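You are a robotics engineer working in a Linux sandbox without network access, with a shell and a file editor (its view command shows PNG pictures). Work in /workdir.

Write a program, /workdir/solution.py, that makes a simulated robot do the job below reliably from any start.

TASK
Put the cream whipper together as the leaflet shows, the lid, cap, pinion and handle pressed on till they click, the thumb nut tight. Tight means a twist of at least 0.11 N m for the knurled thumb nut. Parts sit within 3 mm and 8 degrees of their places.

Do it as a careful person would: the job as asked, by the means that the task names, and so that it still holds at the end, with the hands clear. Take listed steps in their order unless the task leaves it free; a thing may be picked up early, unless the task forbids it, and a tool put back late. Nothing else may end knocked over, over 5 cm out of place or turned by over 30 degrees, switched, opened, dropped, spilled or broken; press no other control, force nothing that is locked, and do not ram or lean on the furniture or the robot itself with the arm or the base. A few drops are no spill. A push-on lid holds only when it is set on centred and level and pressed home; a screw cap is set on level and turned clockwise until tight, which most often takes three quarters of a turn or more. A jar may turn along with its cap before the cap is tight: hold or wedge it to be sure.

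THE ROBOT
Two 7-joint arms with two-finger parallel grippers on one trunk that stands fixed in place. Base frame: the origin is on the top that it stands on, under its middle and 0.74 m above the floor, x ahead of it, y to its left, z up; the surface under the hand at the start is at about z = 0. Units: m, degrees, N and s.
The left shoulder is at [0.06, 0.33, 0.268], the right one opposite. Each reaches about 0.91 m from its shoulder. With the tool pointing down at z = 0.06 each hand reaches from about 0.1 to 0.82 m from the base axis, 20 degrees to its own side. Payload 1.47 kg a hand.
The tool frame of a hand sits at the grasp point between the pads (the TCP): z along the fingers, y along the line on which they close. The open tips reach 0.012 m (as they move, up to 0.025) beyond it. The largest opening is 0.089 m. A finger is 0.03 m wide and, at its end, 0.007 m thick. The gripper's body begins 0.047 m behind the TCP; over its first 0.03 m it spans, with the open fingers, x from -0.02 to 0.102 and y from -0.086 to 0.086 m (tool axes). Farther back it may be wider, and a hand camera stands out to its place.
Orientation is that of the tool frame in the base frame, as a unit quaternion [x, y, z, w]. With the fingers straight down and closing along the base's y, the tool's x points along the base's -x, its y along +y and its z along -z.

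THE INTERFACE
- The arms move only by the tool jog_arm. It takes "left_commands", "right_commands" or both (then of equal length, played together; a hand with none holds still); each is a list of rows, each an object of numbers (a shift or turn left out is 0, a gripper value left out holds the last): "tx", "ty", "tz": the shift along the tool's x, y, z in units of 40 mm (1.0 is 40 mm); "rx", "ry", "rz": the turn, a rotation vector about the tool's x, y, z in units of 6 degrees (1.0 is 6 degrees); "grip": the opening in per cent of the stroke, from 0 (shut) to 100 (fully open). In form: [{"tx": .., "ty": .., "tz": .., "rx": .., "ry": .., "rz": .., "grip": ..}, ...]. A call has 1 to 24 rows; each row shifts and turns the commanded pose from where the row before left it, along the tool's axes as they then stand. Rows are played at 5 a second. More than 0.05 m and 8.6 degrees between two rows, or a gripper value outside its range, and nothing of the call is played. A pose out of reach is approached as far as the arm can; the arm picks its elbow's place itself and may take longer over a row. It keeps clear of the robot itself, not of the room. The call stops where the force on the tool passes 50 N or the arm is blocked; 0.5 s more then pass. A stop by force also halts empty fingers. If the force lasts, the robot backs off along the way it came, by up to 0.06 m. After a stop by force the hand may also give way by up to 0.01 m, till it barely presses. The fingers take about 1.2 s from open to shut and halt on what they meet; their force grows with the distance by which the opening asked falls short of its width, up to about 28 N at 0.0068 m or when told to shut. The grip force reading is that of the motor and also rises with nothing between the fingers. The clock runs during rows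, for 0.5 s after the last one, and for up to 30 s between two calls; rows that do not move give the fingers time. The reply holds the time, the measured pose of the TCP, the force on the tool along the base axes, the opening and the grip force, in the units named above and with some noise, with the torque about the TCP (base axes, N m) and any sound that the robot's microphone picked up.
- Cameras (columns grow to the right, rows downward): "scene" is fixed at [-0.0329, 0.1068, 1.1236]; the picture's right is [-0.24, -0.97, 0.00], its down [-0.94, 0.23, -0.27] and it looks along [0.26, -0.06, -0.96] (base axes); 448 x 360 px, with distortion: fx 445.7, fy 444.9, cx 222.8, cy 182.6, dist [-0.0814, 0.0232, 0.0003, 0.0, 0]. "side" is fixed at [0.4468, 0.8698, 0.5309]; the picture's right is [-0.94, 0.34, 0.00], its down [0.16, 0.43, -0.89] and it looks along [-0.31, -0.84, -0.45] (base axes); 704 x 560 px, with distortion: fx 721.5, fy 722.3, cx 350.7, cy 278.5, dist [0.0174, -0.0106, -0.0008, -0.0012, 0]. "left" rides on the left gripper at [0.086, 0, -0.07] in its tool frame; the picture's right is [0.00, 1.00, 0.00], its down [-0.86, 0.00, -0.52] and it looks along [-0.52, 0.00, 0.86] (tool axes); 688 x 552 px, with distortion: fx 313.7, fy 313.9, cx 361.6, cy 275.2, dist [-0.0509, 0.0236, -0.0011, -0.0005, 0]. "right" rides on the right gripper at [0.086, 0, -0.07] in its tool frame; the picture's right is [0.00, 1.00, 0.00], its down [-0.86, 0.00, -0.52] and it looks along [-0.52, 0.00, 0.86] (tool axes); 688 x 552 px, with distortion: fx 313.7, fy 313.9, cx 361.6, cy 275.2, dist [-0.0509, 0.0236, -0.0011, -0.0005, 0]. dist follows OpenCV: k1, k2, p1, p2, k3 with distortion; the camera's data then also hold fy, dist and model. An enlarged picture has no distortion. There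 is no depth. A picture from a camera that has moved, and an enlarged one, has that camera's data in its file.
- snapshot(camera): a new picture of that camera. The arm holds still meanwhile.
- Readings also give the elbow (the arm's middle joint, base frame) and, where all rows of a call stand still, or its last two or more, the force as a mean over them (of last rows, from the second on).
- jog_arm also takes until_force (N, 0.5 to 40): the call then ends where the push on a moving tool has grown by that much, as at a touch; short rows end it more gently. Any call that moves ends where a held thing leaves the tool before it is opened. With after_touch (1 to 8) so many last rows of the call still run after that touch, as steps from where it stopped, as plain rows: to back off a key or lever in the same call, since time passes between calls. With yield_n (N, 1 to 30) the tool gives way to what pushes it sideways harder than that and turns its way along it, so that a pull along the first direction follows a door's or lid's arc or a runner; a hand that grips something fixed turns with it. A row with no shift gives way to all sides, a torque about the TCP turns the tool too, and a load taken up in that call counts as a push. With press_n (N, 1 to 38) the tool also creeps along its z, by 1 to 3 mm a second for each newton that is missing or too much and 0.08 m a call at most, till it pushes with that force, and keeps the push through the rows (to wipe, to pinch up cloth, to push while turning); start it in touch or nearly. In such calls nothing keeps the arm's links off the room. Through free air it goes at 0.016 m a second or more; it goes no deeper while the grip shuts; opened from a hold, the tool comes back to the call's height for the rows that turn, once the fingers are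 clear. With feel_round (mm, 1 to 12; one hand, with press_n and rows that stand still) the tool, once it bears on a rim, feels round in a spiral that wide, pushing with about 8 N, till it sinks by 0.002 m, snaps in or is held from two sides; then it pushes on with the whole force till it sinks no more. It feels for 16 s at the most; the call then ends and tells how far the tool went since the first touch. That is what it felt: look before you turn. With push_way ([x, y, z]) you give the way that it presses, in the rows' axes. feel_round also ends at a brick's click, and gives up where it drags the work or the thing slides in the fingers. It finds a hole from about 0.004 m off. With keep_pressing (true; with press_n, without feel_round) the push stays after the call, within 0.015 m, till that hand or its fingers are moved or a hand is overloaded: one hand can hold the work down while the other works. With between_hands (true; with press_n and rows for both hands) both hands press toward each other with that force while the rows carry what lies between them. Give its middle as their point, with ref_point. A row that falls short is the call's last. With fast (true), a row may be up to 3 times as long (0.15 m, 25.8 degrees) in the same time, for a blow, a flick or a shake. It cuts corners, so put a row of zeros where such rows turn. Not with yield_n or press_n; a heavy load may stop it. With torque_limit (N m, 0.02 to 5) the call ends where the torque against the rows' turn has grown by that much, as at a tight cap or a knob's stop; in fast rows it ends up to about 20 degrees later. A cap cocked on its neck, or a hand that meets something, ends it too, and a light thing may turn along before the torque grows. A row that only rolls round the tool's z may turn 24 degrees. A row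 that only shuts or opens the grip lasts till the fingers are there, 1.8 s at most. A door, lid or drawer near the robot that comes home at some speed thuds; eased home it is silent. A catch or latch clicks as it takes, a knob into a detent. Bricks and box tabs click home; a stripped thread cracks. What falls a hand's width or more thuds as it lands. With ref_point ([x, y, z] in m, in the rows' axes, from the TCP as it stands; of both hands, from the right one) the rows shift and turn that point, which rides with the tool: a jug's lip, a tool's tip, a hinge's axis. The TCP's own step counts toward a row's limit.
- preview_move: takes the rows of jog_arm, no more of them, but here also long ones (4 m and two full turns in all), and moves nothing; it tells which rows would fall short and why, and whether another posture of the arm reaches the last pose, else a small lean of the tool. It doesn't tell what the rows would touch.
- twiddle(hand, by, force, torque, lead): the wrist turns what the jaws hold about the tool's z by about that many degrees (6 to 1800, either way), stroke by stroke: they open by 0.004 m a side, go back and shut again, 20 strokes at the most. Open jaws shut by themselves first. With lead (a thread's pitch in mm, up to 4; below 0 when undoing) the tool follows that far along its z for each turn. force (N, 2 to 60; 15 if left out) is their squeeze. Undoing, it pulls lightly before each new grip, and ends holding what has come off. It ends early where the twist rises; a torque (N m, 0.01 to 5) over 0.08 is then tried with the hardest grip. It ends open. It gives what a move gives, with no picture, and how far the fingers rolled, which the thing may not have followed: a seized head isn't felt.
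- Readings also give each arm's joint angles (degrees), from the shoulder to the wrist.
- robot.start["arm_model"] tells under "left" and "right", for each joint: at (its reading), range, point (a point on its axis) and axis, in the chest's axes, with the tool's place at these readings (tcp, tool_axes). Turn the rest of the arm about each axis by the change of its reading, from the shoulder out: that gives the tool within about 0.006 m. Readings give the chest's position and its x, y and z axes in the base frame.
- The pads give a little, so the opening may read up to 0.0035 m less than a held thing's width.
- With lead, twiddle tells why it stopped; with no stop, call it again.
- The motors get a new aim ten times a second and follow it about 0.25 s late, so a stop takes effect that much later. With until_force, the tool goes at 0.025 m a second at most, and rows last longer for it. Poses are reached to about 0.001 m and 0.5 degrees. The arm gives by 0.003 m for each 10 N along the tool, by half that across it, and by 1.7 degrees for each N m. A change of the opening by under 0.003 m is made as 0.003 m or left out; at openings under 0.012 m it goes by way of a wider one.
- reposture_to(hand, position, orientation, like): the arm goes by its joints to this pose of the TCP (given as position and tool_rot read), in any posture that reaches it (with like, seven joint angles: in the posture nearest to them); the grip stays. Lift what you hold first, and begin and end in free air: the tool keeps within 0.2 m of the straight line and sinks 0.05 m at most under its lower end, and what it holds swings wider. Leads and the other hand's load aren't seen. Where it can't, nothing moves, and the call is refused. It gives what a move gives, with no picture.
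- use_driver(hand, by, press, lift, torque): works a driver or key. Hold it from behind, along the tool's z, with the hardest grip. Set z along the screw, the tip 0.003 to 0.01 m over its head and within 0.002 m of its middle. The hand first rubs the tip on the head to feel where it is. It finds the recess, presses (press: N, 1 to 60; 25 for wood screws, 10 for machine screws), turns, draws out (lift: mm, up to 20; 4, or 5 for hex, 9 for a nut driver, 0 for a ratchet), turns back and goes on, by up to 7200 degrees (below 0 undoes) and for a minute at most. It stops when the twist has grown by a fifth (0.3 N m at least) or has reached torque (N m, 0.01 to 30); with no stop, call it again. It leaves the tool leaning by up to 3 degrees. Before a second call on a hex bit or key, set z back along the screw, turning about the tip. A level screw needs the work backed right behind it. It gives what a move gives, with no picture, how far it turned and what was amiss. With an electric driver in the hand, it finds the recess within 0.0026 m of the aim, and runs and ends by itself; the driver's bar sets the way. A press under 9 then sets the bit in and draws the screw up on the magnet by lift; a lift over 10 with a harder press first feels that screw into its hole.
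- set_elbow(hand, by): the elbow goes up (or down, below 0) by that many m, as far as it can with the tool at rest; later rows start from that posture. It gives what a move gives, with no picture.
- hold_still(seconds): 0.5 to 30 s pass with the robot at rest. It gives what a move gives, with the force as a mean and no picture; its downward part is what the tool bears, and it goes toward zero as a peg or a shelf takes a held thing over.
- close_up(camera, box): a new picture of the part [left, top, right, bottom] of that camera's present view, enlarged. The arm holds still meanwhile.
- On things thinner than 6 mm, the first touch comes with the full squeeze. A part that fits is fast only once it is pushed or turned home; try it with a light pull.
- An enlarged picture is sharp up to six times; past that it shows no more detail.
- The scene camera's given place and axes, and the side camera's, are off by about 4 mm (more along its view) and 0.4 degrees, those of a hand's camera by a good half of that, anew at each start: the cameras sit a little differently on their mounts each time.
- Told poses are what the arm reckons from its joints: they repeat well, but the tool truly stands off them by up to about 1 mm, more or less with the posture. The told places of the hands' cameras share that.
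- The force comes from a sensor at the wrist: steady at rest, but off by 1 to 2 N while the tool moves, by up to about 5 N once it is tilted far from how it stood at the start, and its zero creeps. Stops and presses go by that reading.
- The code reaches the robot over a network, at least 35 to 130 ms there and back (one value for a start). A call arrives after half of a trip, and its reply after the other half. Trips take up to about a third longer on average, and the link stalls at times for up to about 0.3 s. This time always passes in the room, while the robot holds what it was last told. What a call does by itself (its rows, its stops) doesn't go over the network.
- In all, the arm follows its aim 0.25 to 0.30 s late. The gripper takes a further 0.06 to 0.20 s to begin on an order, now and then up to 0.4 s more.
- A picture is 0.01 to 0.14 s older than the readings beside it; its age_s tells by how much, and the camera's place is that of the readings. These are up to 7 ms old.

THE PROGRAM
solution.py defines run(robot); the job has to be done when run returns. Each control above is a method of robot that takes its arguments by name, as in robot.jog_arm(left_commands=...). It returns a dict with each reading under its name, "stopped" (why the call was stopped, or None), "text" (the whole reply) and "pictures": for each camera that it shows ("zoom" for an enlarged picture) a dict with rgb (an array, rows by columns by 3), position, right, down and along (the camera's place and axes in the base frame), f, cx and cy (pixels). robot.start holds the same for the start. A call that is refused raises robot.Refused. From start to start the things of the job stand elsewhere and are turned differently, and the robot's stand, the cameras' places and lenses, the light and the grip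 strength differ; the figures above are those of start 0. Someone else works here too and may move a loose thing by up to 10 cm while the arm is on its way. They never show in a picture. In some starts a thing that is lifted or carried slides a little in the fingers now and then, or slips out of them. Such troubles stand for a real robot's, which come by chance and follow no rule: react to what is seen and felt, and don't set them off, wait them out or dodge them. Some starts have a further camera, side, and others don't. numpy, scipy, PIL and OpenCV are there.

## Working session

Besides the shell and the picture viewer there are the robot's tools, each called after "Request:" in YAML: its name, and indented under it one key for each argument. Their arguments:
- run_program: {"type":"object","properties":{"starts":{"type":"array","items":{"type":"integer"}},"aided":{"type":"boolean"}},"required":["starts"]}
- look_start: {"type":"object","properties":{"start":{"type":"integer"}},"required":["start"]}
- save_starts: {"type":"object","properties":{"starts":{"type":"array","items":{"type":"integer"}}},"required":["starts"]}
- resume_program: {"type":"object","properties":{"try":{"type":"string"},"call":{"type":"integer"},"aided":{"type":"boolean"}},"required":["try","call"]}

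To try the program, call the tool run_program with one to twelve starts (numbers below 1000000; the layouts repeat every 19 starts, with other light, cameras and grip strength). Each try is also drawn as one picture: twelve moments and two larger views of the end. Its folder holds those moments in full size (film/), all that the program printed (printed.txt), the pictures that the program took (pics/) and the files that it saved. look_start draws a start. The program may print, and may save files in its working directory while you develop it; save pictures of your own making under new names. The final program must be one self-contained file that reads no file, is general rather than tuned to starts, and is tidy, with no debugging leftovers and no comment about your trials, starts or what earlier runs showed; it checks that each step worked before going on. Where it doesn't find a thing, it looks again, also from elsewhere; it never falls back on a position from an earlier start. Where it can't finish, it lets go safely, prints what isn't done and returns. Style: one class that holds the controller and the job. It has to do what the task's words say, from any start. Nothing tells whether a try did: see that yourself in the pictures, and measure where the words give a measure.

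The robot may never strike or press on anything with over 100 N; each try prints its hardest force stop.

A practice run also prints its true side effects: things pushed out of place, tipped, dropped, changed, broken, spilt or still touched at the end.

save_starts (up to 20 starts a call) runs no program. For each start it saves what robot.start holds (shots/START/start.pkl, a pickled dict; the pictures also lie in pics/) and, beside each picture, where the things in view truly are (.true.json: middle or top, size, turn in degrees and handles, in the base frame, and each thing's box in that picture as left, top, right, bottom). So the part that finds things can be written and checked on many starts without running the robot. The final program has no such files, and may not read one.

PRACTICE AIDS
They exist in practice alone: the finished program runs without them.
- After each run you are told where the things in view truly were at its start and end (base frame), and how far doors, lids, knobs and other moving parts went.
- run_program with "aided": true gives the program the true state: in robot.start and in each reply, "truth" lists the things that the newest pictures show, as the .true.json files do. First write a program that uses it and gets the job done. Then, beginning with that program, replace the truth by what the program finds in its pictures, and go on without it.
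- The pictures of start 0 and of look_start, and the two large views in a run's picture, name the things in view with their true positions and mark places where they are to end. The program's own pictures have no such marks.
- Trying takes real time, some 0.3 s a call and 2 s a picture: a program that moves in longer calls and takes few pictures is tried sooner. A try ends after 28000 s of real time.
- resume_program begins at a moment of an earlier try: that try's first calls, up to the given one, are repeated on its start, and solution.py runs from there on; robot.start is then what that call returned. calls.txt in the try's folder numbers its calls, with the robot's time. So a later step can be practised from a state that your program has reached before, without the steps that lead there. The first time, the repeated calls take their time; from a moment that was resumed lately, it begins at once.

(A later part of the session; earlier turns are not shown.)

```bash
cd /workdir; cat src/a_head.py src/a_init.py src/b_geom.py
```

```text
"""Assembles the cream whipper with two arms, guided by the hand cameras and the wrist force."""
import contextlib
import functools
import heapq
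import itertools

import cv2
import numpy as np
from scipy.spatial.transform import Rotation


class Whipper:
    """Controller and job. Poses are 4 x 4 matrices; lengths are in m, those of the tables in mm."""

    class Setback(Exception):
        """A step did not work out; lost names a part that has to be looked for."""

        def __init__(self, what, lost=None):
            super().__init__(what)
            self.lost = lost

    # Shapes, each in its own frame with z up from its foot.
    # Turned pieces are (x, y, closed profile of (radius, z)).
    TURNED = {
        'jar': [(0, 0, ((0, 0), (58.2, 0), (58.2, 90.5), (55.2, 93.7), (48.2, 93.7), (48.2, 106.8),
                        (47.2, 107.8), (44.1, 107.8), (51.1, 4), (0, 4))),
                (0, 0, ((0, 6.3), (12.8, 6.8), (3, 6.8), (3, 23.3), (2, 24.3), (0, 24.3)))],
        'dasher': [(0, 0, ((0, 0), (9, 0), (9, 93), (7, 95), (4, 95), (4, 121.5), (2.5, 123), (0, 123)))],
        'ring': [(0, 0, ((48.8, 0), (57.2, 0), (57.2, 6.5), (50.3, 6.5), (48.8, 5)))],
        'lid': [(0, 0, ((53, 0), (56, 0), (56, 13.5), (4.3, 13.5), (4.3, 6), (53, 6))),
                (-12, -36, ((0, 13.5), (9.5, 13.5), (9.5, 21.2), (0, 22))),
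                (46, 0, ((0, 13.5), (3.9, 13.5), (3.9, 39.5), (2.9, 39.5), (2.9, 51.7), (2.1, 52.5), (0, 52.5)))],
        'cap': [(0, 0, ((0, 9), (9.7, 9), (9.7, 1.2), (11, 0), (13.45, 0), (13.45, 15), (11.4, 17), (0, 17)))],
        'pinion': [(0, 0, ((0, 9), (4.1, 9), (4.1, 1.3), (5.4, 0), (9.8, 0), (9.8, 16), (7.5, 16), (7.5, 27),
                           (6.5, 28), (0, 28)))],
        'spacer': [(0, 0, ((4.3, 1), (5.3, 0), (9.5, 0), (9.5, 9), (5.3, 9), (4.3, 8)))],
        'wheel': [(0, 0, ((4.3, 0), (20, 0), (34.6, 6), (9.5, 6), (9.5, 16), (4.3, 16))),
                  (27, 0, ((0, 6), (3, 6), (3, 22), (2, 23), (0, 23)))],
        'nut': [(0, 0, ((3.25, 0), (7, 0), (7, 3.8), (12.55, 3.8), (12.55, 15), (3.25, 15)))],
        'handle': [(0, 0, ((0, 9), (3.2, 9), (3.2, 1.2), (4.4, 0), (7.5, 0), (7.5, 18), (10.2, 36), (9.3, 46.6),
                           (7.9, 48.7), (3.8, 50.6), (0, 51)))],
        'pin': [(0, 0, ((0, 0), (3, 0), (3, 15.5), (2, 16.5), (0, 16.5)))],
        'bowl': [(0, 0, ((0, 0), (70, 0), (116, 79), (110, 79), (0, 60)))],
    }
    # Blocks are (middle, half sizes, radius of their edges).
    BLOCKS = {
        'dasher': [((0, 0, 28), (38, 2.5, 28), 2.2), ((0, 0, 28), (2.5, 38, 28), 2.2)],
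        'lid': [((-39, 7, 34.2), (7, 18.8, 20.6), 5)],
    }
    CLEAR = ('jar',)
    # The turn after which a part that is not round looks the same again.
    PERIODS = {'dasher': 90, 'lid': 360, 'wheel': 360}

    # The leans (degrees) at which a part comes to rest, the likeliest first, if it doesn't just stand.
    RESTS = {'dasher': (0, 90), 'cap': (0, 90, 180), 'pinion': (90, 0, 180), 'spacer': (0, 90),
             'nut': (0, 90, 180), 'handle': (86, 0)}
    # The leans at which a dropped part may be propped against something else.
    PROPS = {'ring': (20, 40, 55, 70, 82)}
    # A thing's patch as seen from above (height, inner and outer radius) and its colour against the
    # table's: the ranges of log brightness, of red over green and of yellow over blue.
    LOOKS = {
        'jar': ((40, 0, 50), (-.6, .6), (-.2, -.028), (-.06, .13)),
        'lid': ((13, 0, 54), (-1.5, 1), (.28, 1.4), (.12, .85)),
        'ring': ((5, 50, 56), (-.8, .6), (.3, .8), (.3, .9)),
        'wheel': ((6, 0, 32), (-1, .7), (-.55, -.08), (.03, .26)),
        'dasher': ((38, 0, 26), (-1.1, .7), (.09, .33), (.2, .66)),
        'handle': ((9, 0, 10), (-1, .5), (.2, .5), (.3, .8)),
        'pinion': ((10, 0, 10), (-1.3, 1.2), (0, .38), (.25, 1.3)),
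        'nut': ((12, 0, 11), (-1.3, 1.3), (-.06, .38), (.2, 1.3)),
        'cap': ((14, 0, 12), (.25, 1.5), (-.08, .12), (-.08, .25)),
        'spacer': ((6, 0, 8), (-3, -.2), (-.1, .12), (-.1, .14)),
        'bowl': ((70, 0, 100), (-.6, 1), (-.03, .16), (.16, .7)),
    }
    SMALL = ('handle', 'pinion', 'nut', 'cap', 'spacer')

    # The leaflet's steps: what a part goes on, where its foot ends there, and how far it slides on.
    STEPS = {
        'dasher': ('jar', (0, 0, 9), 15.3),
        'ring': ('jar', (0, 0, 94.2), 14),
        'lid': ('jar', (0, 0, 102.4), 19.5),
        'cap': ('lid', (-12, -36, 13.5), 9),
        'pinion': ('lid', (0, 0, 14.5), 15.2),
        'spacer': ('lid', (46, 0, 13.5), 39),
        'wheel': ('lid', (46, 0, 23.3), 29.2),
        'nut': ('lid', (46, 0, 40.5), 12),
        'handle': ('wheel', (27, 0, 6.5), 16.5),
    }
    CLICKS = ('lid', 'cap', 'pinion', 'handle')
    # Where a pin stands out of a part: the height of the face to press on, and the fingers' opening.
    SHOULDERS = {'lid': (13.5, 16), 'spacer': (9, 12), 'wheel': (16, 12)}
    # The upright line on which the pads close (x, y, from z, to z), and the part's width there.
    GRIPS = {
        'dasher': (0, 0, 74, 93, 18),
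        'ring': (52, 0, 3, 6.5, 10.4),
        'lid': (-39, 7, 27, 50, 14),
        'cap': (0, 0, 4, 15, 27),
        'pinion': (0, 0, 6.5, 16, 19.6),
        'spacer': (0, 0, 2, 9, 19),
        'wheel': (0, 0, 8, 16, 19),
        'nut': (0, 0, 7, 15, 25),
        'handle': (0, 0, 30, 44, 20),
    }
    # Where that line is no axis of symmetry: the ways that the camera's side may face on the part.
    FACINGS = {'ring': (90, -90), 'lid': (90, -90), 'wheel': (0, 180, 15, -15, 165, -165, 30, -30, 150, -150)}

    # The places (x, y) that the survey looks down at, and the way that the camera faces there.
    VIEWS = ((.38, .34, 0), (.35, .05, 0), (.35, -.1, 0), (.38, -.34, 0), (.15, .15, 180), (.15, -.15, 180),
             (.25, .5, 90), (.25, -.5, -90), (.42, -.15, 90), (.42, .15, -90))

    HANDS = ('left', 'right')
    THREAD = .007
    PITCH = 1.0
    TWIST = .14
    TRIES = 20
    STROKE = .089
    CELL = .002
    DETAIL = 6500

    def __init__(self, robot):
        self.robot = robot
        self.state = dict(robot.start)
        self.arms, self.lenses, self.mounts, self.corrections, self.aims = {}, {}, {}, {}, {}
        for hand in self.HANDS:
            arm = {key: np.array(value, float) for key, value in robot.start['arm_model'][hand].items()}
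            arm['point'] += robot.start['chest position']
            arm['tool'] = self.pose(robot.start[hand + '_position'])
            arm['tool'][:3, :3] = Rotation.from_matrix(arm['tool_axes'].T).as_matrix()
            pic = robot.start['pictures'][hand]
            self.arms[hand], self.aims[hand] = arm, arm['tool']
            self.lenses[hand] = {key: pic[key] for key in ('f', 'fy', 'cx', 'cy', 'dist', 'rgb')}
            self.mounts[hand] = np.linalg.inv(arm['tool']) @ self.camera_pose(pic)
            self.corrections[hand] = np.eye(4)
        self.parts = {}      # name: pose of each part that stands by itself or is built in
        self.scores = {}     # name: how well a loose thing matched when it was found
        self.built = []
        self.placed = None   # the part that is on its pin, but not yet known to be home
        self.held = None     # (hand, name, pose in the tool frame)
        self.active = None   # the hand that is not parked
        self.grasp = None    # (hand, pose in the tool frame) as last planned
        self.failures = []   # the grasps that have failed on the present part, once for each time
        self.misses = 0      # how often the present part has not gone on
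        self.cramped = 0     # how often there was no room to take the present part
        self.fast = False    # whether the present part has clicked or is tight
        self.leaflets = []   # the poses at which the leaflet has been seen
        self.skins = {name: self.skin(name) for name in self.TURNED}
        self.cells = np.stack(np.meshgrid(np.arange(-.1, .75, self.CELL), np.arange(-.64, .68, self.CELL), [0]), -1)[:, :, 0]

    # ------------------------------------------------------------------ geometry

    @staticmethod
    def pose(place=(0, 0, 0), yaw=0.0, pitch=0.0):
        """The pose at a place, pitched about its y and then turned about the vertical (degrees)."""
        T = np.eye(4)
        T[:3, :3] = Rotation.from_euler('ZY', [yaw, pitch], degrees=True).as_matrix()
        T[:3, 3] = place
        return T

    @staticmethod
    def put(T, points):
        return np.asarray(points) @ T[:3, :3].T + T[:3, 3]

    @staticmethod
    def shifted(T, by):
        T = T.copy()
        T[:3, 3] += by
        return T

    @staticmethod
    def yaw(T):
        return np.degrees(np.arctan2(-T[0, 1], T[1, 1]))

    @staticmethod
    def heading(T):
        """The way that the top of a lying part points."""
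        return np.degrees(np.arctan2(T[1, 2], T[0, 2]))

    @staticmethod
    def lean(T):
        return np.degrees(np.arccos(np.clip(T[2, 2], -1, 1)))

    @staticmethod
    def unit(v):
        return v / np.maximum(np.linalg.norm(v, axis=-1, keepdims=True), 1e-12)

    @staticmethod
    def box_gap(points, middle, half):
        d = np.abs(points - middle) - half
        return np.linalg.norm(np.maximum(d, 0), axis=-1) + np.minimum(d.max(axis=-1), 0)

    @staticmethod
    def tip(opening):
        """How far the fingertips reach beyond the TCP."""
        return np.interp(opening, [0, .01, .02, .03, .05, .07, .089],
                         [.0245, .0252, .0254, .025, .0232, .019, .0125])

    def hand_boxes(self, opening):
        """The gripper as boxes (middles, half sizes) in the tool frame."""
        w, t = opening * 500, self.tip(opening) * 1000
        spans = [(-30, 34, -53, 53, -147, -42), (-58, -30, -18, 18, -116, -70),
                 (68, 112, -16, 16, -98, -56), (34, 75, -6, 6, -126, -80),
                 (-40, 40, -42, 42, -270, -147)]
        for x, y0, y1, z0, z1 in [(15.5, w, w + 7, t - 12, t), (15.5, w, w + 15, t - 48, t - 12),
                                  (13, w + 3, w + 28, t - 62, t - 40),
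                                  (8, w + 10, 55 + .75 * w, -85, t - 56)]:
            spans += [(-x, x, y0, y1, z0, z1), (-x, x, -y1, -y0, z0, z1)]
        spans = np.array(spans).reshape(-1, 3, 2) / 1000
        return spans.mean(2), np.diff(spans, axis=2)[..., 0] / 2

    @staticmethod
    @functools.lru_cache(None)
    def section(profile):
        """The inside of a profile as a mask, by tenths of a mm of radius and height."""
        corners = np.array(profile) * 10
        corners[corners[:, 0] == 0, 0] = -9
        mask = np.zeros(corners.max(0).astype(int)[::-1] + 4, np.uint8)
        cv2.fillPoly(mask, [(corners * 16).round().astype(np.int32)], 1, shift=4)
        mask[0] = 0
        return cv2.erode(mask, np.ones((5, 5))).T > 0

    def inside(self, name, points):
        """Which points (mm, in the part's frame) lie within the opaque body of a part."""
        hit = np.zeros(points.shape[:-1], bool)
        for x, y, profile in self.TURNED[name][name in self.CLEAR:]:
            mask = self.section(profile)
            at = np.hypot(points[..., 0] - x, points[..., 1] - y), points[..., 2]
            hit |= mask[tuple(np.clip(v * 10 + .5, 0, n - 1).astype(int) for v, n in zip(at, mask.shape))]
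        for middle, half, edge in self.BLOCKS.get(name, ()):
            hit |= self.box_gap(points, middle, np.subtract(half, edge)) < edge - .15
        return hit

    def contours(self, name, eye, step):
        """Points and tangents (mm, part's frame) of the creases and silhouettes seen from eye."""
        points, tangents = [], []

        def line(a, b):
            n = int(np.linalg.norm(b - a) / step)
            if n > 1:
                points.append(a + np.outer((np.arange(n) + .5) / n, b - a))
                tangents.append(np.tile(self.unit(b - a), (n, 1)))

        for x, y, profile in self.TURNED[name]:
            o = np.array(profile, float)
            ways = self.unit(o - np.roll(o, 1, 0))
            for (r, z), before, after in zip(o, ways, np.roll(ways, -1, 0)):
                a = np.linspace(0, 2 * np.pi, int(max(16, 6.3 * r / step)), endpoint=False)
                out = (eye[0] - x) * np.cos(a) + (eye[1] - y) * np.sin(a) - r
                facing = [out * dz - (eye[2] - z) * dr > 0 for dr, dz in (before, after)]
                a = a[((before @ after < .85) | (facing[0] != facing[1])) & (r > 0)]
                points.append(np.c_[x + r * np.cos(a), y + r * np.sin(a), z + 0 * a])
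                tangents.append(np.c_[-np.sin(a), np.cos(a), 0 * a])
            bearing, reach = np.arctan2(eye[1] - y, eye[0] - x), np.hypot(eye[0] - x, eye[1] - y)
            for (r0, z0), (r1, z1) in zip(o, o[1:]):
                grazing = (r0 + (r1 - r0) * (eye[2] - z0) / max(z1 - z0, 1e-6)) / reach
                if z1 > z0 and abs(grazing) < 1:
                    for a in bearing + np.arccos(grazing) * np.array([1, -1]):
                        line(*(np.array([x + r * np.cos(a), y + r * np.sin(a), z])
                               for r, z in ((r0, z0), (r1, z1))))
        for middle, half, edge in self.BLOCKS.get(name, ()):
            core = np.subtract(half, edge)
            for axis in np.eye(3):
                for signs in np.unique(np.array(list(np.ndindex(2, 2, 2))) * 2 * (1 - axis) - (1 - axis), axis=0):
                    at = middle + signs * core
                    out = self.unit(np.cross(axis, eye - at))
                    out *= np.sign(out @ signs)
                    if (out * signs >= 0).all():
                        line(at + out * edge - axis * core, at + out * edge + axis * core)
        return np.vstack(points), np.vstack(tangents)
```

```bash
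cd /workdir; cat src/c_fit.py src/d_plan.py
```

```text
    # ------------------------------------------------------------------ measuring parts in pictures

    @staticmethod
    def project(pic, points):
        """Pixels and depths of base-frame points."""
        local = (np.asarray(points) - pic['eye'][:3, 3]) @ pic['eye'][:3, :3]
        depth = local[..., 2]
        x, y = (local[..., i] / np.maximum(depth, 1e-3) for i in (0, 1))
        k1, k2, p1, p2 = pic.get('dist', np.zeros(4))[:4]
        rr = np.minimum(x * x + y * y, 3)
        gain = 1 + k1 * rr + k2 * rr * rr
        u = x * gain + 2 * p1 * x * y + p2 * (rr + 2 * x * x)
        v = y * gain + 2 * p2 * x * y + p1 * (rr + 2 * y * y)
        return np.stack([pic['f'] * u + pic['cx'], pic.get('fy', pic['f']) * v + pic['cy']], -1), depth

    @staticmethod
    def sample(image, pixels):
        flat = pixels.reshape(-1, 2).astype(np.float32)
        flat = np.vstack([flat, np.zeros((-len(flat) % 1000, 2), np.float32)]).reshape(-1, 1000, 2)
        values = cv2.remap(image, flat, None, cv2.INTER_LINEAR).reshape(flat.size // 2, -1)
        return values[:pixels.size // 2].reshape(pixels.shape[:-1] + (-1,))

    @staticmethod
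    def gradients(pic, blur):
        """Per pixel: edge energy, and its two components by doubled edge angle."""
        if blur not in pic:
            tones = np.log(pic['rgb'].astype(np.float32) + 25)
            grey = tones.mean(2, keepdims=True)
            tones = cv2.GaussianBlur(grey + 1.5 * (tones - grey), (0, 0), blur)
            gx, gy = (cv2.Sobel(tones, cv2.CV_32F, *d) * (blur / 8) for d in ((1, 0), (0, 1)))
            xx, yy, xy = (gx * gx).mean(2), (gy * gy).mean(2), (gx * gy).mean(2)
            pic[blur] = np.dstack([xx + yy, xx - yy, 2 * xy])
        return pic[blur]

    def hidden(self, pic, points, things):
        """Which points the picture can't show, for its border, the gripper or the given parts."""
        pixels, depth = self.project(pic, points)
        size = np.array(pic['rgb'].shape[1::-1])
        lost = (depth < .02) | (pixels < 6).any(-1) | (pixels > size - 7).any(-1)
        if 'tool' in pic:
            back = np.linalg.inv(pic['tool'])
            eye = self.put(back, pic['eye'][:3, 3])
            way = self.put(back, points) - eye
            way[np.abs(way) < 1e-9] = 1e-9
            middles, halves = self.hand_boxes(pic['opening'])
            for i in [0, *range(5, len(middles))]:
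                a, b = (middles[i] - halves[i] - eye) / way, (middles[i] + halves[i] - eye) / way
                lost |= np.minimum(a, b).max(1) < np.minimum(np.maximum(a, b).min(1), 1)
        ways = self.unit(pic['eye'][:3, 3] - points)
        along = np.r_[.4, .8, 1.4, 2, 3, 4, 6, 8, np.arange(10, 60, 3), np.arange(60, 130, 5)] / 1000
        for name, T in things:
            aside = np.linalg.norm(np.cross(self.middle(name, T) - points, ways), axis=1)
            near = ~lost & (aside < np.hypot(self.radius(name), self.height(name) / 2))
            rays = points[near, None] + ways[near, None] * along[:, None]
            lost[near] = self.inside(name, self.put(np.linalg.inv(T), rays) * 1000).any(1)
        return lost

    def outline(self, pic, things, others, count=450):
        """The visible edge points and tangents of parts that belong together, in the base frame."""
        view = 300 * max(self.project(pic, self.middle(*things[0]))[1], .05) / pic['f']
        reach = min(view, max(self.radius(name) for name, _ in things))
        points, tangents = [], []
        for name, T in things:
            eye = self.put(np.linalg.inv(T), pic['eye'][:3, 3]) * 1000
            p, t = self.contours(name, eye, max(.4, reach * 18000 / count))
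            points.append(self.put(T, p / 1000))
            tangents.append(t @ T[:3, :3].T)
        points, tangents = np.vstack(points), np.vstack(tangents)
        seen = ~self.hidden(pic, points, [*things, *others])
        return points[seen], tangents[seen]

    def radius(self, name):
        sizes = [r + np.hypot(x, y) for x, y, profile in self.TURNED[name] for r, _ in profile]
        return max(sizes + [max(half[:2]) for _, half, _ in self.BLOCKS.get(name, ())]) / 1000

    def height(self, name):
        tops = [z for *_, profile in self.TURNED[name] for _, z in profile]
        return max(tops + [m[2] + half[2] for m, half, _ in self.BLOCKS.get(name, ())]) / 1000

    def middle(self, name, T):
        return self.put(T, [0, 0, self.height(name) / 2])

    def bulk(self, name, T):
        """The point of a part's axis round which most of it lies."""
        x, y, z = self.skins[name].T
        return self.put(T, [0, 0, np.average(z, weights=x * x + y * y)])

    def in_picture(self, pic, points, tangents):
        """Pixels of edge points and the edges' normals there."""
        pixels = self.project(pic, points)[0]
        way = self.unit(self.project(pic, points + tangents * 1e-4)[0] - pixels)
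        return pixels, way[..., ::-1] * [1, -1]

    def agreement(self, pic, pixels, normals, blur):
        """How well the picture's edges run along the given ones: 1 at best, 0 by chance."""
        g = self.sample(self.gradients(pic, blur), pixels)
        nx, ny = normals[..., 0], normals[..., 1]
        return (g[..., 1] * (nx * nx - ny * ny) + g[..., 2] * 2 * nx * ny) / (g[..., 0] + .02 ** 2)

    def search(self, pic, things, others, span, turns, axes):
        """The few shifts (within span, along two axes) and turns in their plane that match best."""
        centre = self.bulk(*things[0])
        per_m = pic['f'] / max(self.project(pic, centre)[1], .03)
        apart = np.ptp(turns[:2])
        blur = float(np.clip(round(per_m * max(span / 14, self.radius(things[0][0]) * apart / 300)), 1.5, 5))
        stride = 1.2 * blur / per_m
        steps = np.arange(-(span // stride), span // stride + 1) * stride
        shifts = np.stack(np.meshgrid(steps, steps), -1) @ axes
        peaks = []
        for turn in turns:
            move = self.pose(centre)
            move[:3, :3] = Rotation.from_rotvec(np.radians(turn) * np.cross(*axes)).as_matrix()
            move = move @ self.pose(-centre)
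            points, tangents = self.outline(pic, [(n, move @ T) for n, T in things], others, 200)
            if len(points) > 15:
                normals = self.in_picture(pic, points, tangents)[1]
                pixels = self.project(pic, points + shifts[:, :, None])[0]
                scores = np.float32(self.agreement(pic, pixels, normals, blur).mean(-1))
                top = scores >= cv2.dilate(scores, np.ones((3, 3)))
                peaks += [(score, shift, turn, move) for score, shift in zip(scores[top], shifts[top])]
        found = []
        for _, shift, turn, move in sorted(peaks, key=lambda peak: -peak[0])[:40]:
            if all(np.linalg.norm(shift - s) > 1.9 * stride or abs(turn - t) > 1.5 * apart for s, t, _ in found):
                found.append((shift, turn, self.shifted(move, shift)))
        return [move for *_, move in found]

    def edge_offsets(self, pic, pixels, normals, reach):
        """For each edge point: how far off the picture's edge lies (px), and how clear it is."""
        steps = np.arange(-reach - 1, reach + 1.1, .5)
        g = self.sample(self.gradients(pic, 1.5 if reach > 4 else 1.0),
                        pixels[:, None] + normals[:, None] * steps[:, None])
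        nx, ny = normals[:, :1], normals[:, 1:]
        across = np.sqrt(np.maximum(g[..., 1] * (nx * nx - ny * ny) + g[..., 2] * 2 * nx * ny, 0))
        left, here, right = across[:, :-2], across[:, 1:-1], across[:, 2:]
        clear = here ** 2 / (g[:, 1:-1, 0] + .015 ** 2) * (here > left) * (here >= right)
        clear *= here > .25 * across.max(1, keepdims=True)
        i = np.arange(len(g)), (clear * here ** .3 * np.exp(-(steps[1:-1] / reach) ** 2)).argmax(1)
        bend = np.minimum(left[i] - 2 * here[i] + right[i], -1e-9)
        return steps[1:-1][i[1]] + np.clip(.25 * (left[i] - right[i]) / bend, -.5, .5), clear[i]

    def refine(self, pic, things, others, slack, frame):
        """Fits the edges of parts that move as one. slack is the likely error of the given pose of
        the first: mm along and degrees about the frame's axes. Gives that pose and the share of
        the edges that was found."""
        name, T = things[0]
        prior = T
        riders = [(n, np.linalg.inv(T) @ own) for n, own in things]
        slack = np.maximum(np.r_[np.array(slack[:3]) / 1000, np.radians(slack[3:])], 1e-7)
        for reach in (9, 7, 5, 4, 3, 3):
            points, tangents = self.outline(pic, [(n, T @ own) for n, own in riders], others)
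            if len(points) < 20:
                return T, 0.0
            pixels, normals = self.in_picture(pic, points, tangents)
            offsets, clear = self.edge_offsets(pic, pixels, normals, reach)
            centre = self.middle(name, T)
            nudges = [*frame.T, *(np.cross(axis, points - centre) for axis in frame.T)]
            slopes = np.stack([((self.project(pic, points + 1e-5 * d)[0] - pixels) * normals).sum(1)
                               for d in nudges], 1) / 1e-5 * slack
            drift = np.r_[(centre - self.middle(name, prior)) @ frame,
                          Rotation.from_matrix(T[:3, :3] @ prior[:3, :3].T).as_rotvec() @ frame] / slack
            step = np.zeros(6)
            for _ in range(4):
                miss = offsets - slopes @ step
                weights = clear / (1 + (miss / (reach / 3)) ** 2) ** 2 * 60 / len(points)
                step = np.linalg.solve(slopes.T * weights @ slopes + np.eye(6),
                                       slopes.T * weights @ offsets - drift)
            move = self.pose(centre + frame @ (step * slack)[:3])
            move[:3, :3] = Rotation.from_rotvec(frame @ (step * slack)[3:]).as_matrix()
            T = move @ self.pose(-centre) @ T
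        return T, float((clear * (np.abs(miss) < 2)).mean())

    # ------------------------------------------------------------------ reach and clearance

    def skin(self, name):
        """Points spread over a part's surface, in its own frame."""
        points = []
        for x, y, profile in self.TURNED[name]:
            o = np.array(profile, float)
            for a, b in zip(o, o[1:]):
                for r, z in np.linspace(a, b, int(np.linalg.norm(b - a) / 6) + 2):
                    turn = np.linspace(0, 2 * np.pi, int(r * 1.1) + 4, endpoint=False)
                    points.append(np.c_[x + r * np.cos(turn), y + r * np.sin(turn), z + 0 * turn])
        for middle, half, _ in self.BLOCKS.get(name, ()):
            grid = np.meshgrid(*(np.linspace(-h, h, int(h / 3) + 2) for h in half))
            points.append(np.stack(grid, -1).reshape(-1, 3) + middle)
        return np.unique(np.vstack(points).round(1), axis=0) / 1000

    @staticmethod
    def sheet(across, up):
        """Points of the leaflet in its own frame, from -1 to 1 across it and from 0 to 1 up it."""
        return np.c_[(up - .5) * .193, across * .21, up * .265]

    def obstacles(self, skip=()):
        """Balls (x, y, z, radius) over all that stands on the table, the robot's fixed parts too."""
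        balls = [(x, y, .097, .018) for x in np.arange(-.1, .07, .02) for y in (-.015, .015)]
        balls += [(-.005 - .26 * z, 0, .11 + z, .026) for z in np.arange(0, .7, .025)]
        balls += [(0, 0, .02, .06)]
        for arm in self.arms.values():
            x, y = arm['point'][0, :2]
            balls += [(x, y, z, .05) for z in np.arange(.03, .22, .03)]
            balls += [(x + .057 * np.cos(a), y + .057 * np.sin(a), .004, .008) for a in np.arange(0, 6.3, .2)]
            balls += [(x - .075, y, .035, .035)]
        for T in () if 'leaflet' in skip else self.leaflets:
            across, up = (a.ravel() for a in np.meshgrid(np.linspace(-1, 1, 25), np.linspace(0, 1, 19)))
            balls += [(*point, .014) for point in self.put(T, self.sheet(across, up))]
        points = [self.put(T, self.skins[name]) for name, T in self.parts.items() if name not in skip]
        return np.vstack([balls, *(np.c_[p, np.zeros(len(p))] for p in points)])

    def idle_arm(self, hand):
        """Balls over the room that the robot keeps free round a parked arm."""
        x, y = self.arms[hand]['point'][0, :2]
        return [(x, y, z, r) for z, r in ((.05, .08), (.15, .09), (.27, .135), (.38, .1), (.48, .09), (.57, .09))]

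    def hand_gap(self, T, opening, balls):
        """The gripper's clearance at a pose; its body counts 6 mm bigger than it is."""
        middles, halves = self.hand_boxes(opening)
        padding = np.where(np.isin(np.arange(len(middles)), (5, 6, 7, 8)), 0, .006)
        floor = self.put(T, middles)[:, 2] - halves @ np.abs(T[2, :3]) - padding
        gap = (floor + (padding == 0) * .02).min()
        local = (balls[:, :3] - T[:3, 3]) @ T[:3, :3]
        near = self.box_gap(local, (.027, 0, -.122), (.085, .09, .148)) < balls[:, 3] + .025
        if near.any():
            gaps = self.box_gap(local[near, None], middles, halves) - padding - balls[near, 3:]
            gap = min(gap, gaps.min())
        return min(gap, .02)

    def load_gap(self, name, T, balls):
        """The clearance of a carried part, taken as a cylinder."""
        local = (balls[:, :3] - T[:3, 3]) @ T[:3, :3]
        half = self.height(name) / 2
        d = np.c_[np.hypot(local[:, 0], local[:, 1]) - self.radius(name), np.abs(local[:, 2] - half) - half]
        return (np.linalg.norm(np.maximum(d, 0), axis=1) - balls[:, 3]).min()

    def chain(self, hand, q):
        """Joint places, joint axes and tool poses for rows of joint angles."""
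        arm = self.arms[hand]
        R, t = np.tile(np.eye(3), (len(q), 1, 1)), np.zeros((len(q), 3))
        places, axes = [], []
        for point, axis, turn in zip(arm['point'], self.unit(arm['axis']), np.radians(q - arm['at']).T):
            places.append(R @ point + t)
            axes.append(R @ axis)
            R = R @ Rotation.from_rotvec(turn[:, None] * axis).as_matrix()
            t = places[-1] - R @ point
        T = np.tile(np.eye(4), (len(q), 1, 1))
        T[:, :3, :3], T[:, :3, 3] = R, t
        return np.stack(places, 1), np.stack(axes, 1), T @ arm['tool']

    def joint_room(self, hand, q):
        low, high = self.arms[hand]['range'].T
        return np.minimum(q - low, high - q)

    def solve(self, hand, q, targets, rounds, free=None):
        """Joint angles near q that reach the targets, and which of them do. Unless the free joints
        are given, those near their limits are spared."""
        for _ in range(rounds):
            places, axes, T = self.chain(hand, q)
            turn = Rotation.from_matrix(targets[..., :3, :3] @ T[:, :3, :3].transpose(0, 2, 1)).as_rotvec()
            miss = np.c_[targets[..., :3, 3] - T[:, :3, 3], .2 * turn]
            ease = np.clip(self.joint_room(hand, q) / 25, .15, 1) if free is None else np.tile(free, (len(q), 1))
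            J = np.concatenate([np.cross(axes, T[:, None, :3, 3] - places), .2 * axes], 2) * ease[..., None]
            step = J @ np.linalg.solve(J.transpose(0, 2, 1) @ J + 3e-5 * np.eye(6), miss[..., None])
            step = np.degrees(step[..., 0]) * ease
            q = q + step * np.minimum(1, 25 / (np.abs(step).max(1, keepdims=True) + 1e-9))
        return q, np.linalg.norm(miss, axis=1) < .001

    def arm_balls(self, hand, q):
        """Balls over the shoulder (0-2), upper arm (3-5), elbow (6-7), forearm (8-13) and wrist.
        The forearm bows out to one side at both of its ends."""
        places, axes, T = self.chain(hand, q)
        shoulder, top, elbow, wrist = (places[:, i] for i in (1, 2, 3, 5))
        back = axes[:, 4] * np.sign(((elbow - wrist) * axes[:, 4]).sum(1, keepdims=True))
        sides = -self.arms[hand]['axis'][0, 2] * axes
        centres = ([shoulder + k * axes[:, 1] for k in (-.045, 0, .045)]
                   + [shoulder + k * (top - shoulder) for k in (.25, .5, .75)]
                   + [elbow + k * axes[:, 3] for k in (-.035, .035)]
                   + [wrist + .27 * back + .045 * sides[:, 3]]
                   + [wrist + k * back + out * sides[:, 5]
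                      for k, out in ((.28, 0), (.21, 0), (.14, .008), (.08, .05), (.02, .055))]
                   + [wrist + k * axes[:, 5] for k in (-.025, .025)] + [T[:, :3, 3] - .22 * T[:, :3, 2]])
        return np.stack(centres, 1), np.array([.055] * 8 + [.045] * 9), T

    def arm_gap(self, hand, q, opening, balls):
        """For rows of joint angles: the clearance of the arm from itself and from the balls."""
        centres, radii, T = self.arm_balls(hand, q)
        apart = np.linalg.norm(centres[:, 11:, None] - centres[:, None, :5], axis=-1)
        gaps = [(apart - radii[11:, None] - radii[:5]).min((1, 2))]
        local = (centres[:, :12] - T[:, None, :3, 3]) @ T[:, :3, :3]
        gaps.append((self.box_gap(local[:, :, None], *self.hand_boxes(opening)) - radii[:12, None]).min((1, 2)))
        moving = centres[:, 5:]
        gaps.append((moving[..., 2] - radii[5:] - .02).min(1))
        balls = balls[balls[:, 2] + balls[:, 3] > moving[..., 2].min() - .09]
        balls = np.vstack([balls[balls[:, 3] > 0], balls[balls[:, 3] == 0][::9] + [0, 0, 0, .015]])
        if len(balls):
            squares = (moving ** 2).sum(-1)[..., None] + (balls[:, :3] ** 2).sum(1) - 2 * moving @ balls[:, :3].T
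            gaps.append((np.sqrt(np.abs(squares)) - radii[5:, None] - balls[:, 3]).min((1, 2)))
        return np.min(gaps, 0)

    def postures(self, hand, path, opening, balls):
        """The best joint angles at the path's first pose from which the arm can follow all of it,
        with their cost; None if there are none."""
        arm, end = self.arms[hand], path[-1]
        if np.linalg.norm(end[:3, 3] - .2 * end[:3, 2] - arm['point'][1]) > .85:
            return None
        sign = arm['axis'][0, 2]
        wrist = end[:3, 3] - .2 * end[:3, 2] - arm['point'][0]
        bearing = np.degrees(np.arctan2(wrist[1], wrist[0]))
        seeds = np.array([(bearing - .9 * swivel, -25, swivel, 130, roll, 70, 0)
                          for swivel in (0, 15, -15, 35, -35, 60, -60, 90, -90) for roll in (0, 80, -80)], float)
        seeds[:, 0:5:2] *= sign
        R = self.chain(hand, seeds)[2][:, :3, :3].transpose(0, 2, 1) @ end[:3, :3]
        seeds[:, 6] = -sign * np.degrees(np.arctan2(R[:, 1, 0] - R[:, 0, 1], R[:, 0, 0] + R[:, 1, 1]))
        seeds[:, 6] *= -sign * np.sign(arm['axis'][6] @ arm['tool'][:3, 2])
        q, fine = self.solve(hand, seeds, end, 18, np.array([1, 1, 0, 1, 1, 1, 1]))
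        q[:, 0::2] = (q[:, 0::2] + 180) % 360 - 180
        cost = np.abs(q[:, 2]) / 100 + np.abs(q[:, 4]) / 150
        room, gap = np.full(len(q), 25.0), np.full(len(q), .03)
        for T in path[::-1]:
            q, reached = self.solve(hand, q, T, 5)
            room = np.min([room, self.joint_room(hand, q).min(1), q[:, 3] - 25, q[:, 5] - 10], 0)
            fine &= reached & (room > 3)
            if not fine.any():
                return None
            q, cost, room, gap, fine = (a[fine] for a in (q, cost, room, gap, fine))
            gap = np.minimum(gap, self.arm_gap(hand, q, opening, balls))
            fine = gap > 0
        cost = np.where(fine, cost + (25 - room) / 25 + (.03 - gap) * 40, np.inf)
        return (q[cost.argmin()], cost.min()) if fine.any() else None

    def way_in(self, T, back):
        """The poses from travelling height down to T, by way of a hovering one that is back from it."""
        rise = max(self.travel_height() - T[2, 3] - back[2], 0)
        return ([self.shifted(T, back + np.array([0, 0, k * rise])) for k in (1, .5)]
                + [self.shifted(T, k * np.array(back)) for k in (1, .6, .3, 0)])

    def travel_height(self):
        tallest = max([.13] + [T[2, 3] + self.height(name) for name, T in self.parts.items()])
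        hang = .03
        if self.held:
            hang = max(hang, self.put(self.held[2], self.skins[self.held[1]])[:, 2].max())
        return tallest + hang + .05

    def ranked(self, options, balls):
        """Yields those options that are clear and in reach, the best first. An option is a dict
        with hand, tool, opening, back (from there to where it hovers) and cost."""
        waiting = [(o['cost'], i, 0, o) for i, o in enumerate(options)]
        heapq.heapify(waiting)
        around = {hand: np.vstack([balls, self.idle_arm(self.other(hand))]) for hand in self.HANDS}
        while waiting:
            cost, i, stage, o = heapq.heappop(waiting)
            balls = around[o['hand']]
            if stage == 0:
                o['path'] = self.way_in(o['tool'], o['back'])
                gap = .02
                for T in o['path'][::-1]:
                    gap = min(gap, self.hand_gap(T, o['opening'], balls))
                    if 'load' in o:
                        gap = min(gap, self.load_gap(o['load'][0], T @ o['load'][1], balls))
                    if gap < .001:
                        break
                else:
                    heapq.heappush(waiting, (cost + max(.012 - gap, 0) * 120, i, 1, o))
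            elif stage == 1:
                found = self.postures(o['hand'], o['path'], o['opening'], balls)
                if found:
                    o['joints'] = found[0]
                    heapq.heappush(waiting, (cost + found[1], i, 2, o))
            else:
                yield dict(o, cost=cost)

    def tool_pose(self, place, yaw, tilt=0.0):
        """The tool with its camera side toward yaw, leaning away from that side by tilt degrees."""
        return self.pose(place, yaw, -tilt) @ np.diag([1.0, -1, -1, 1])
```

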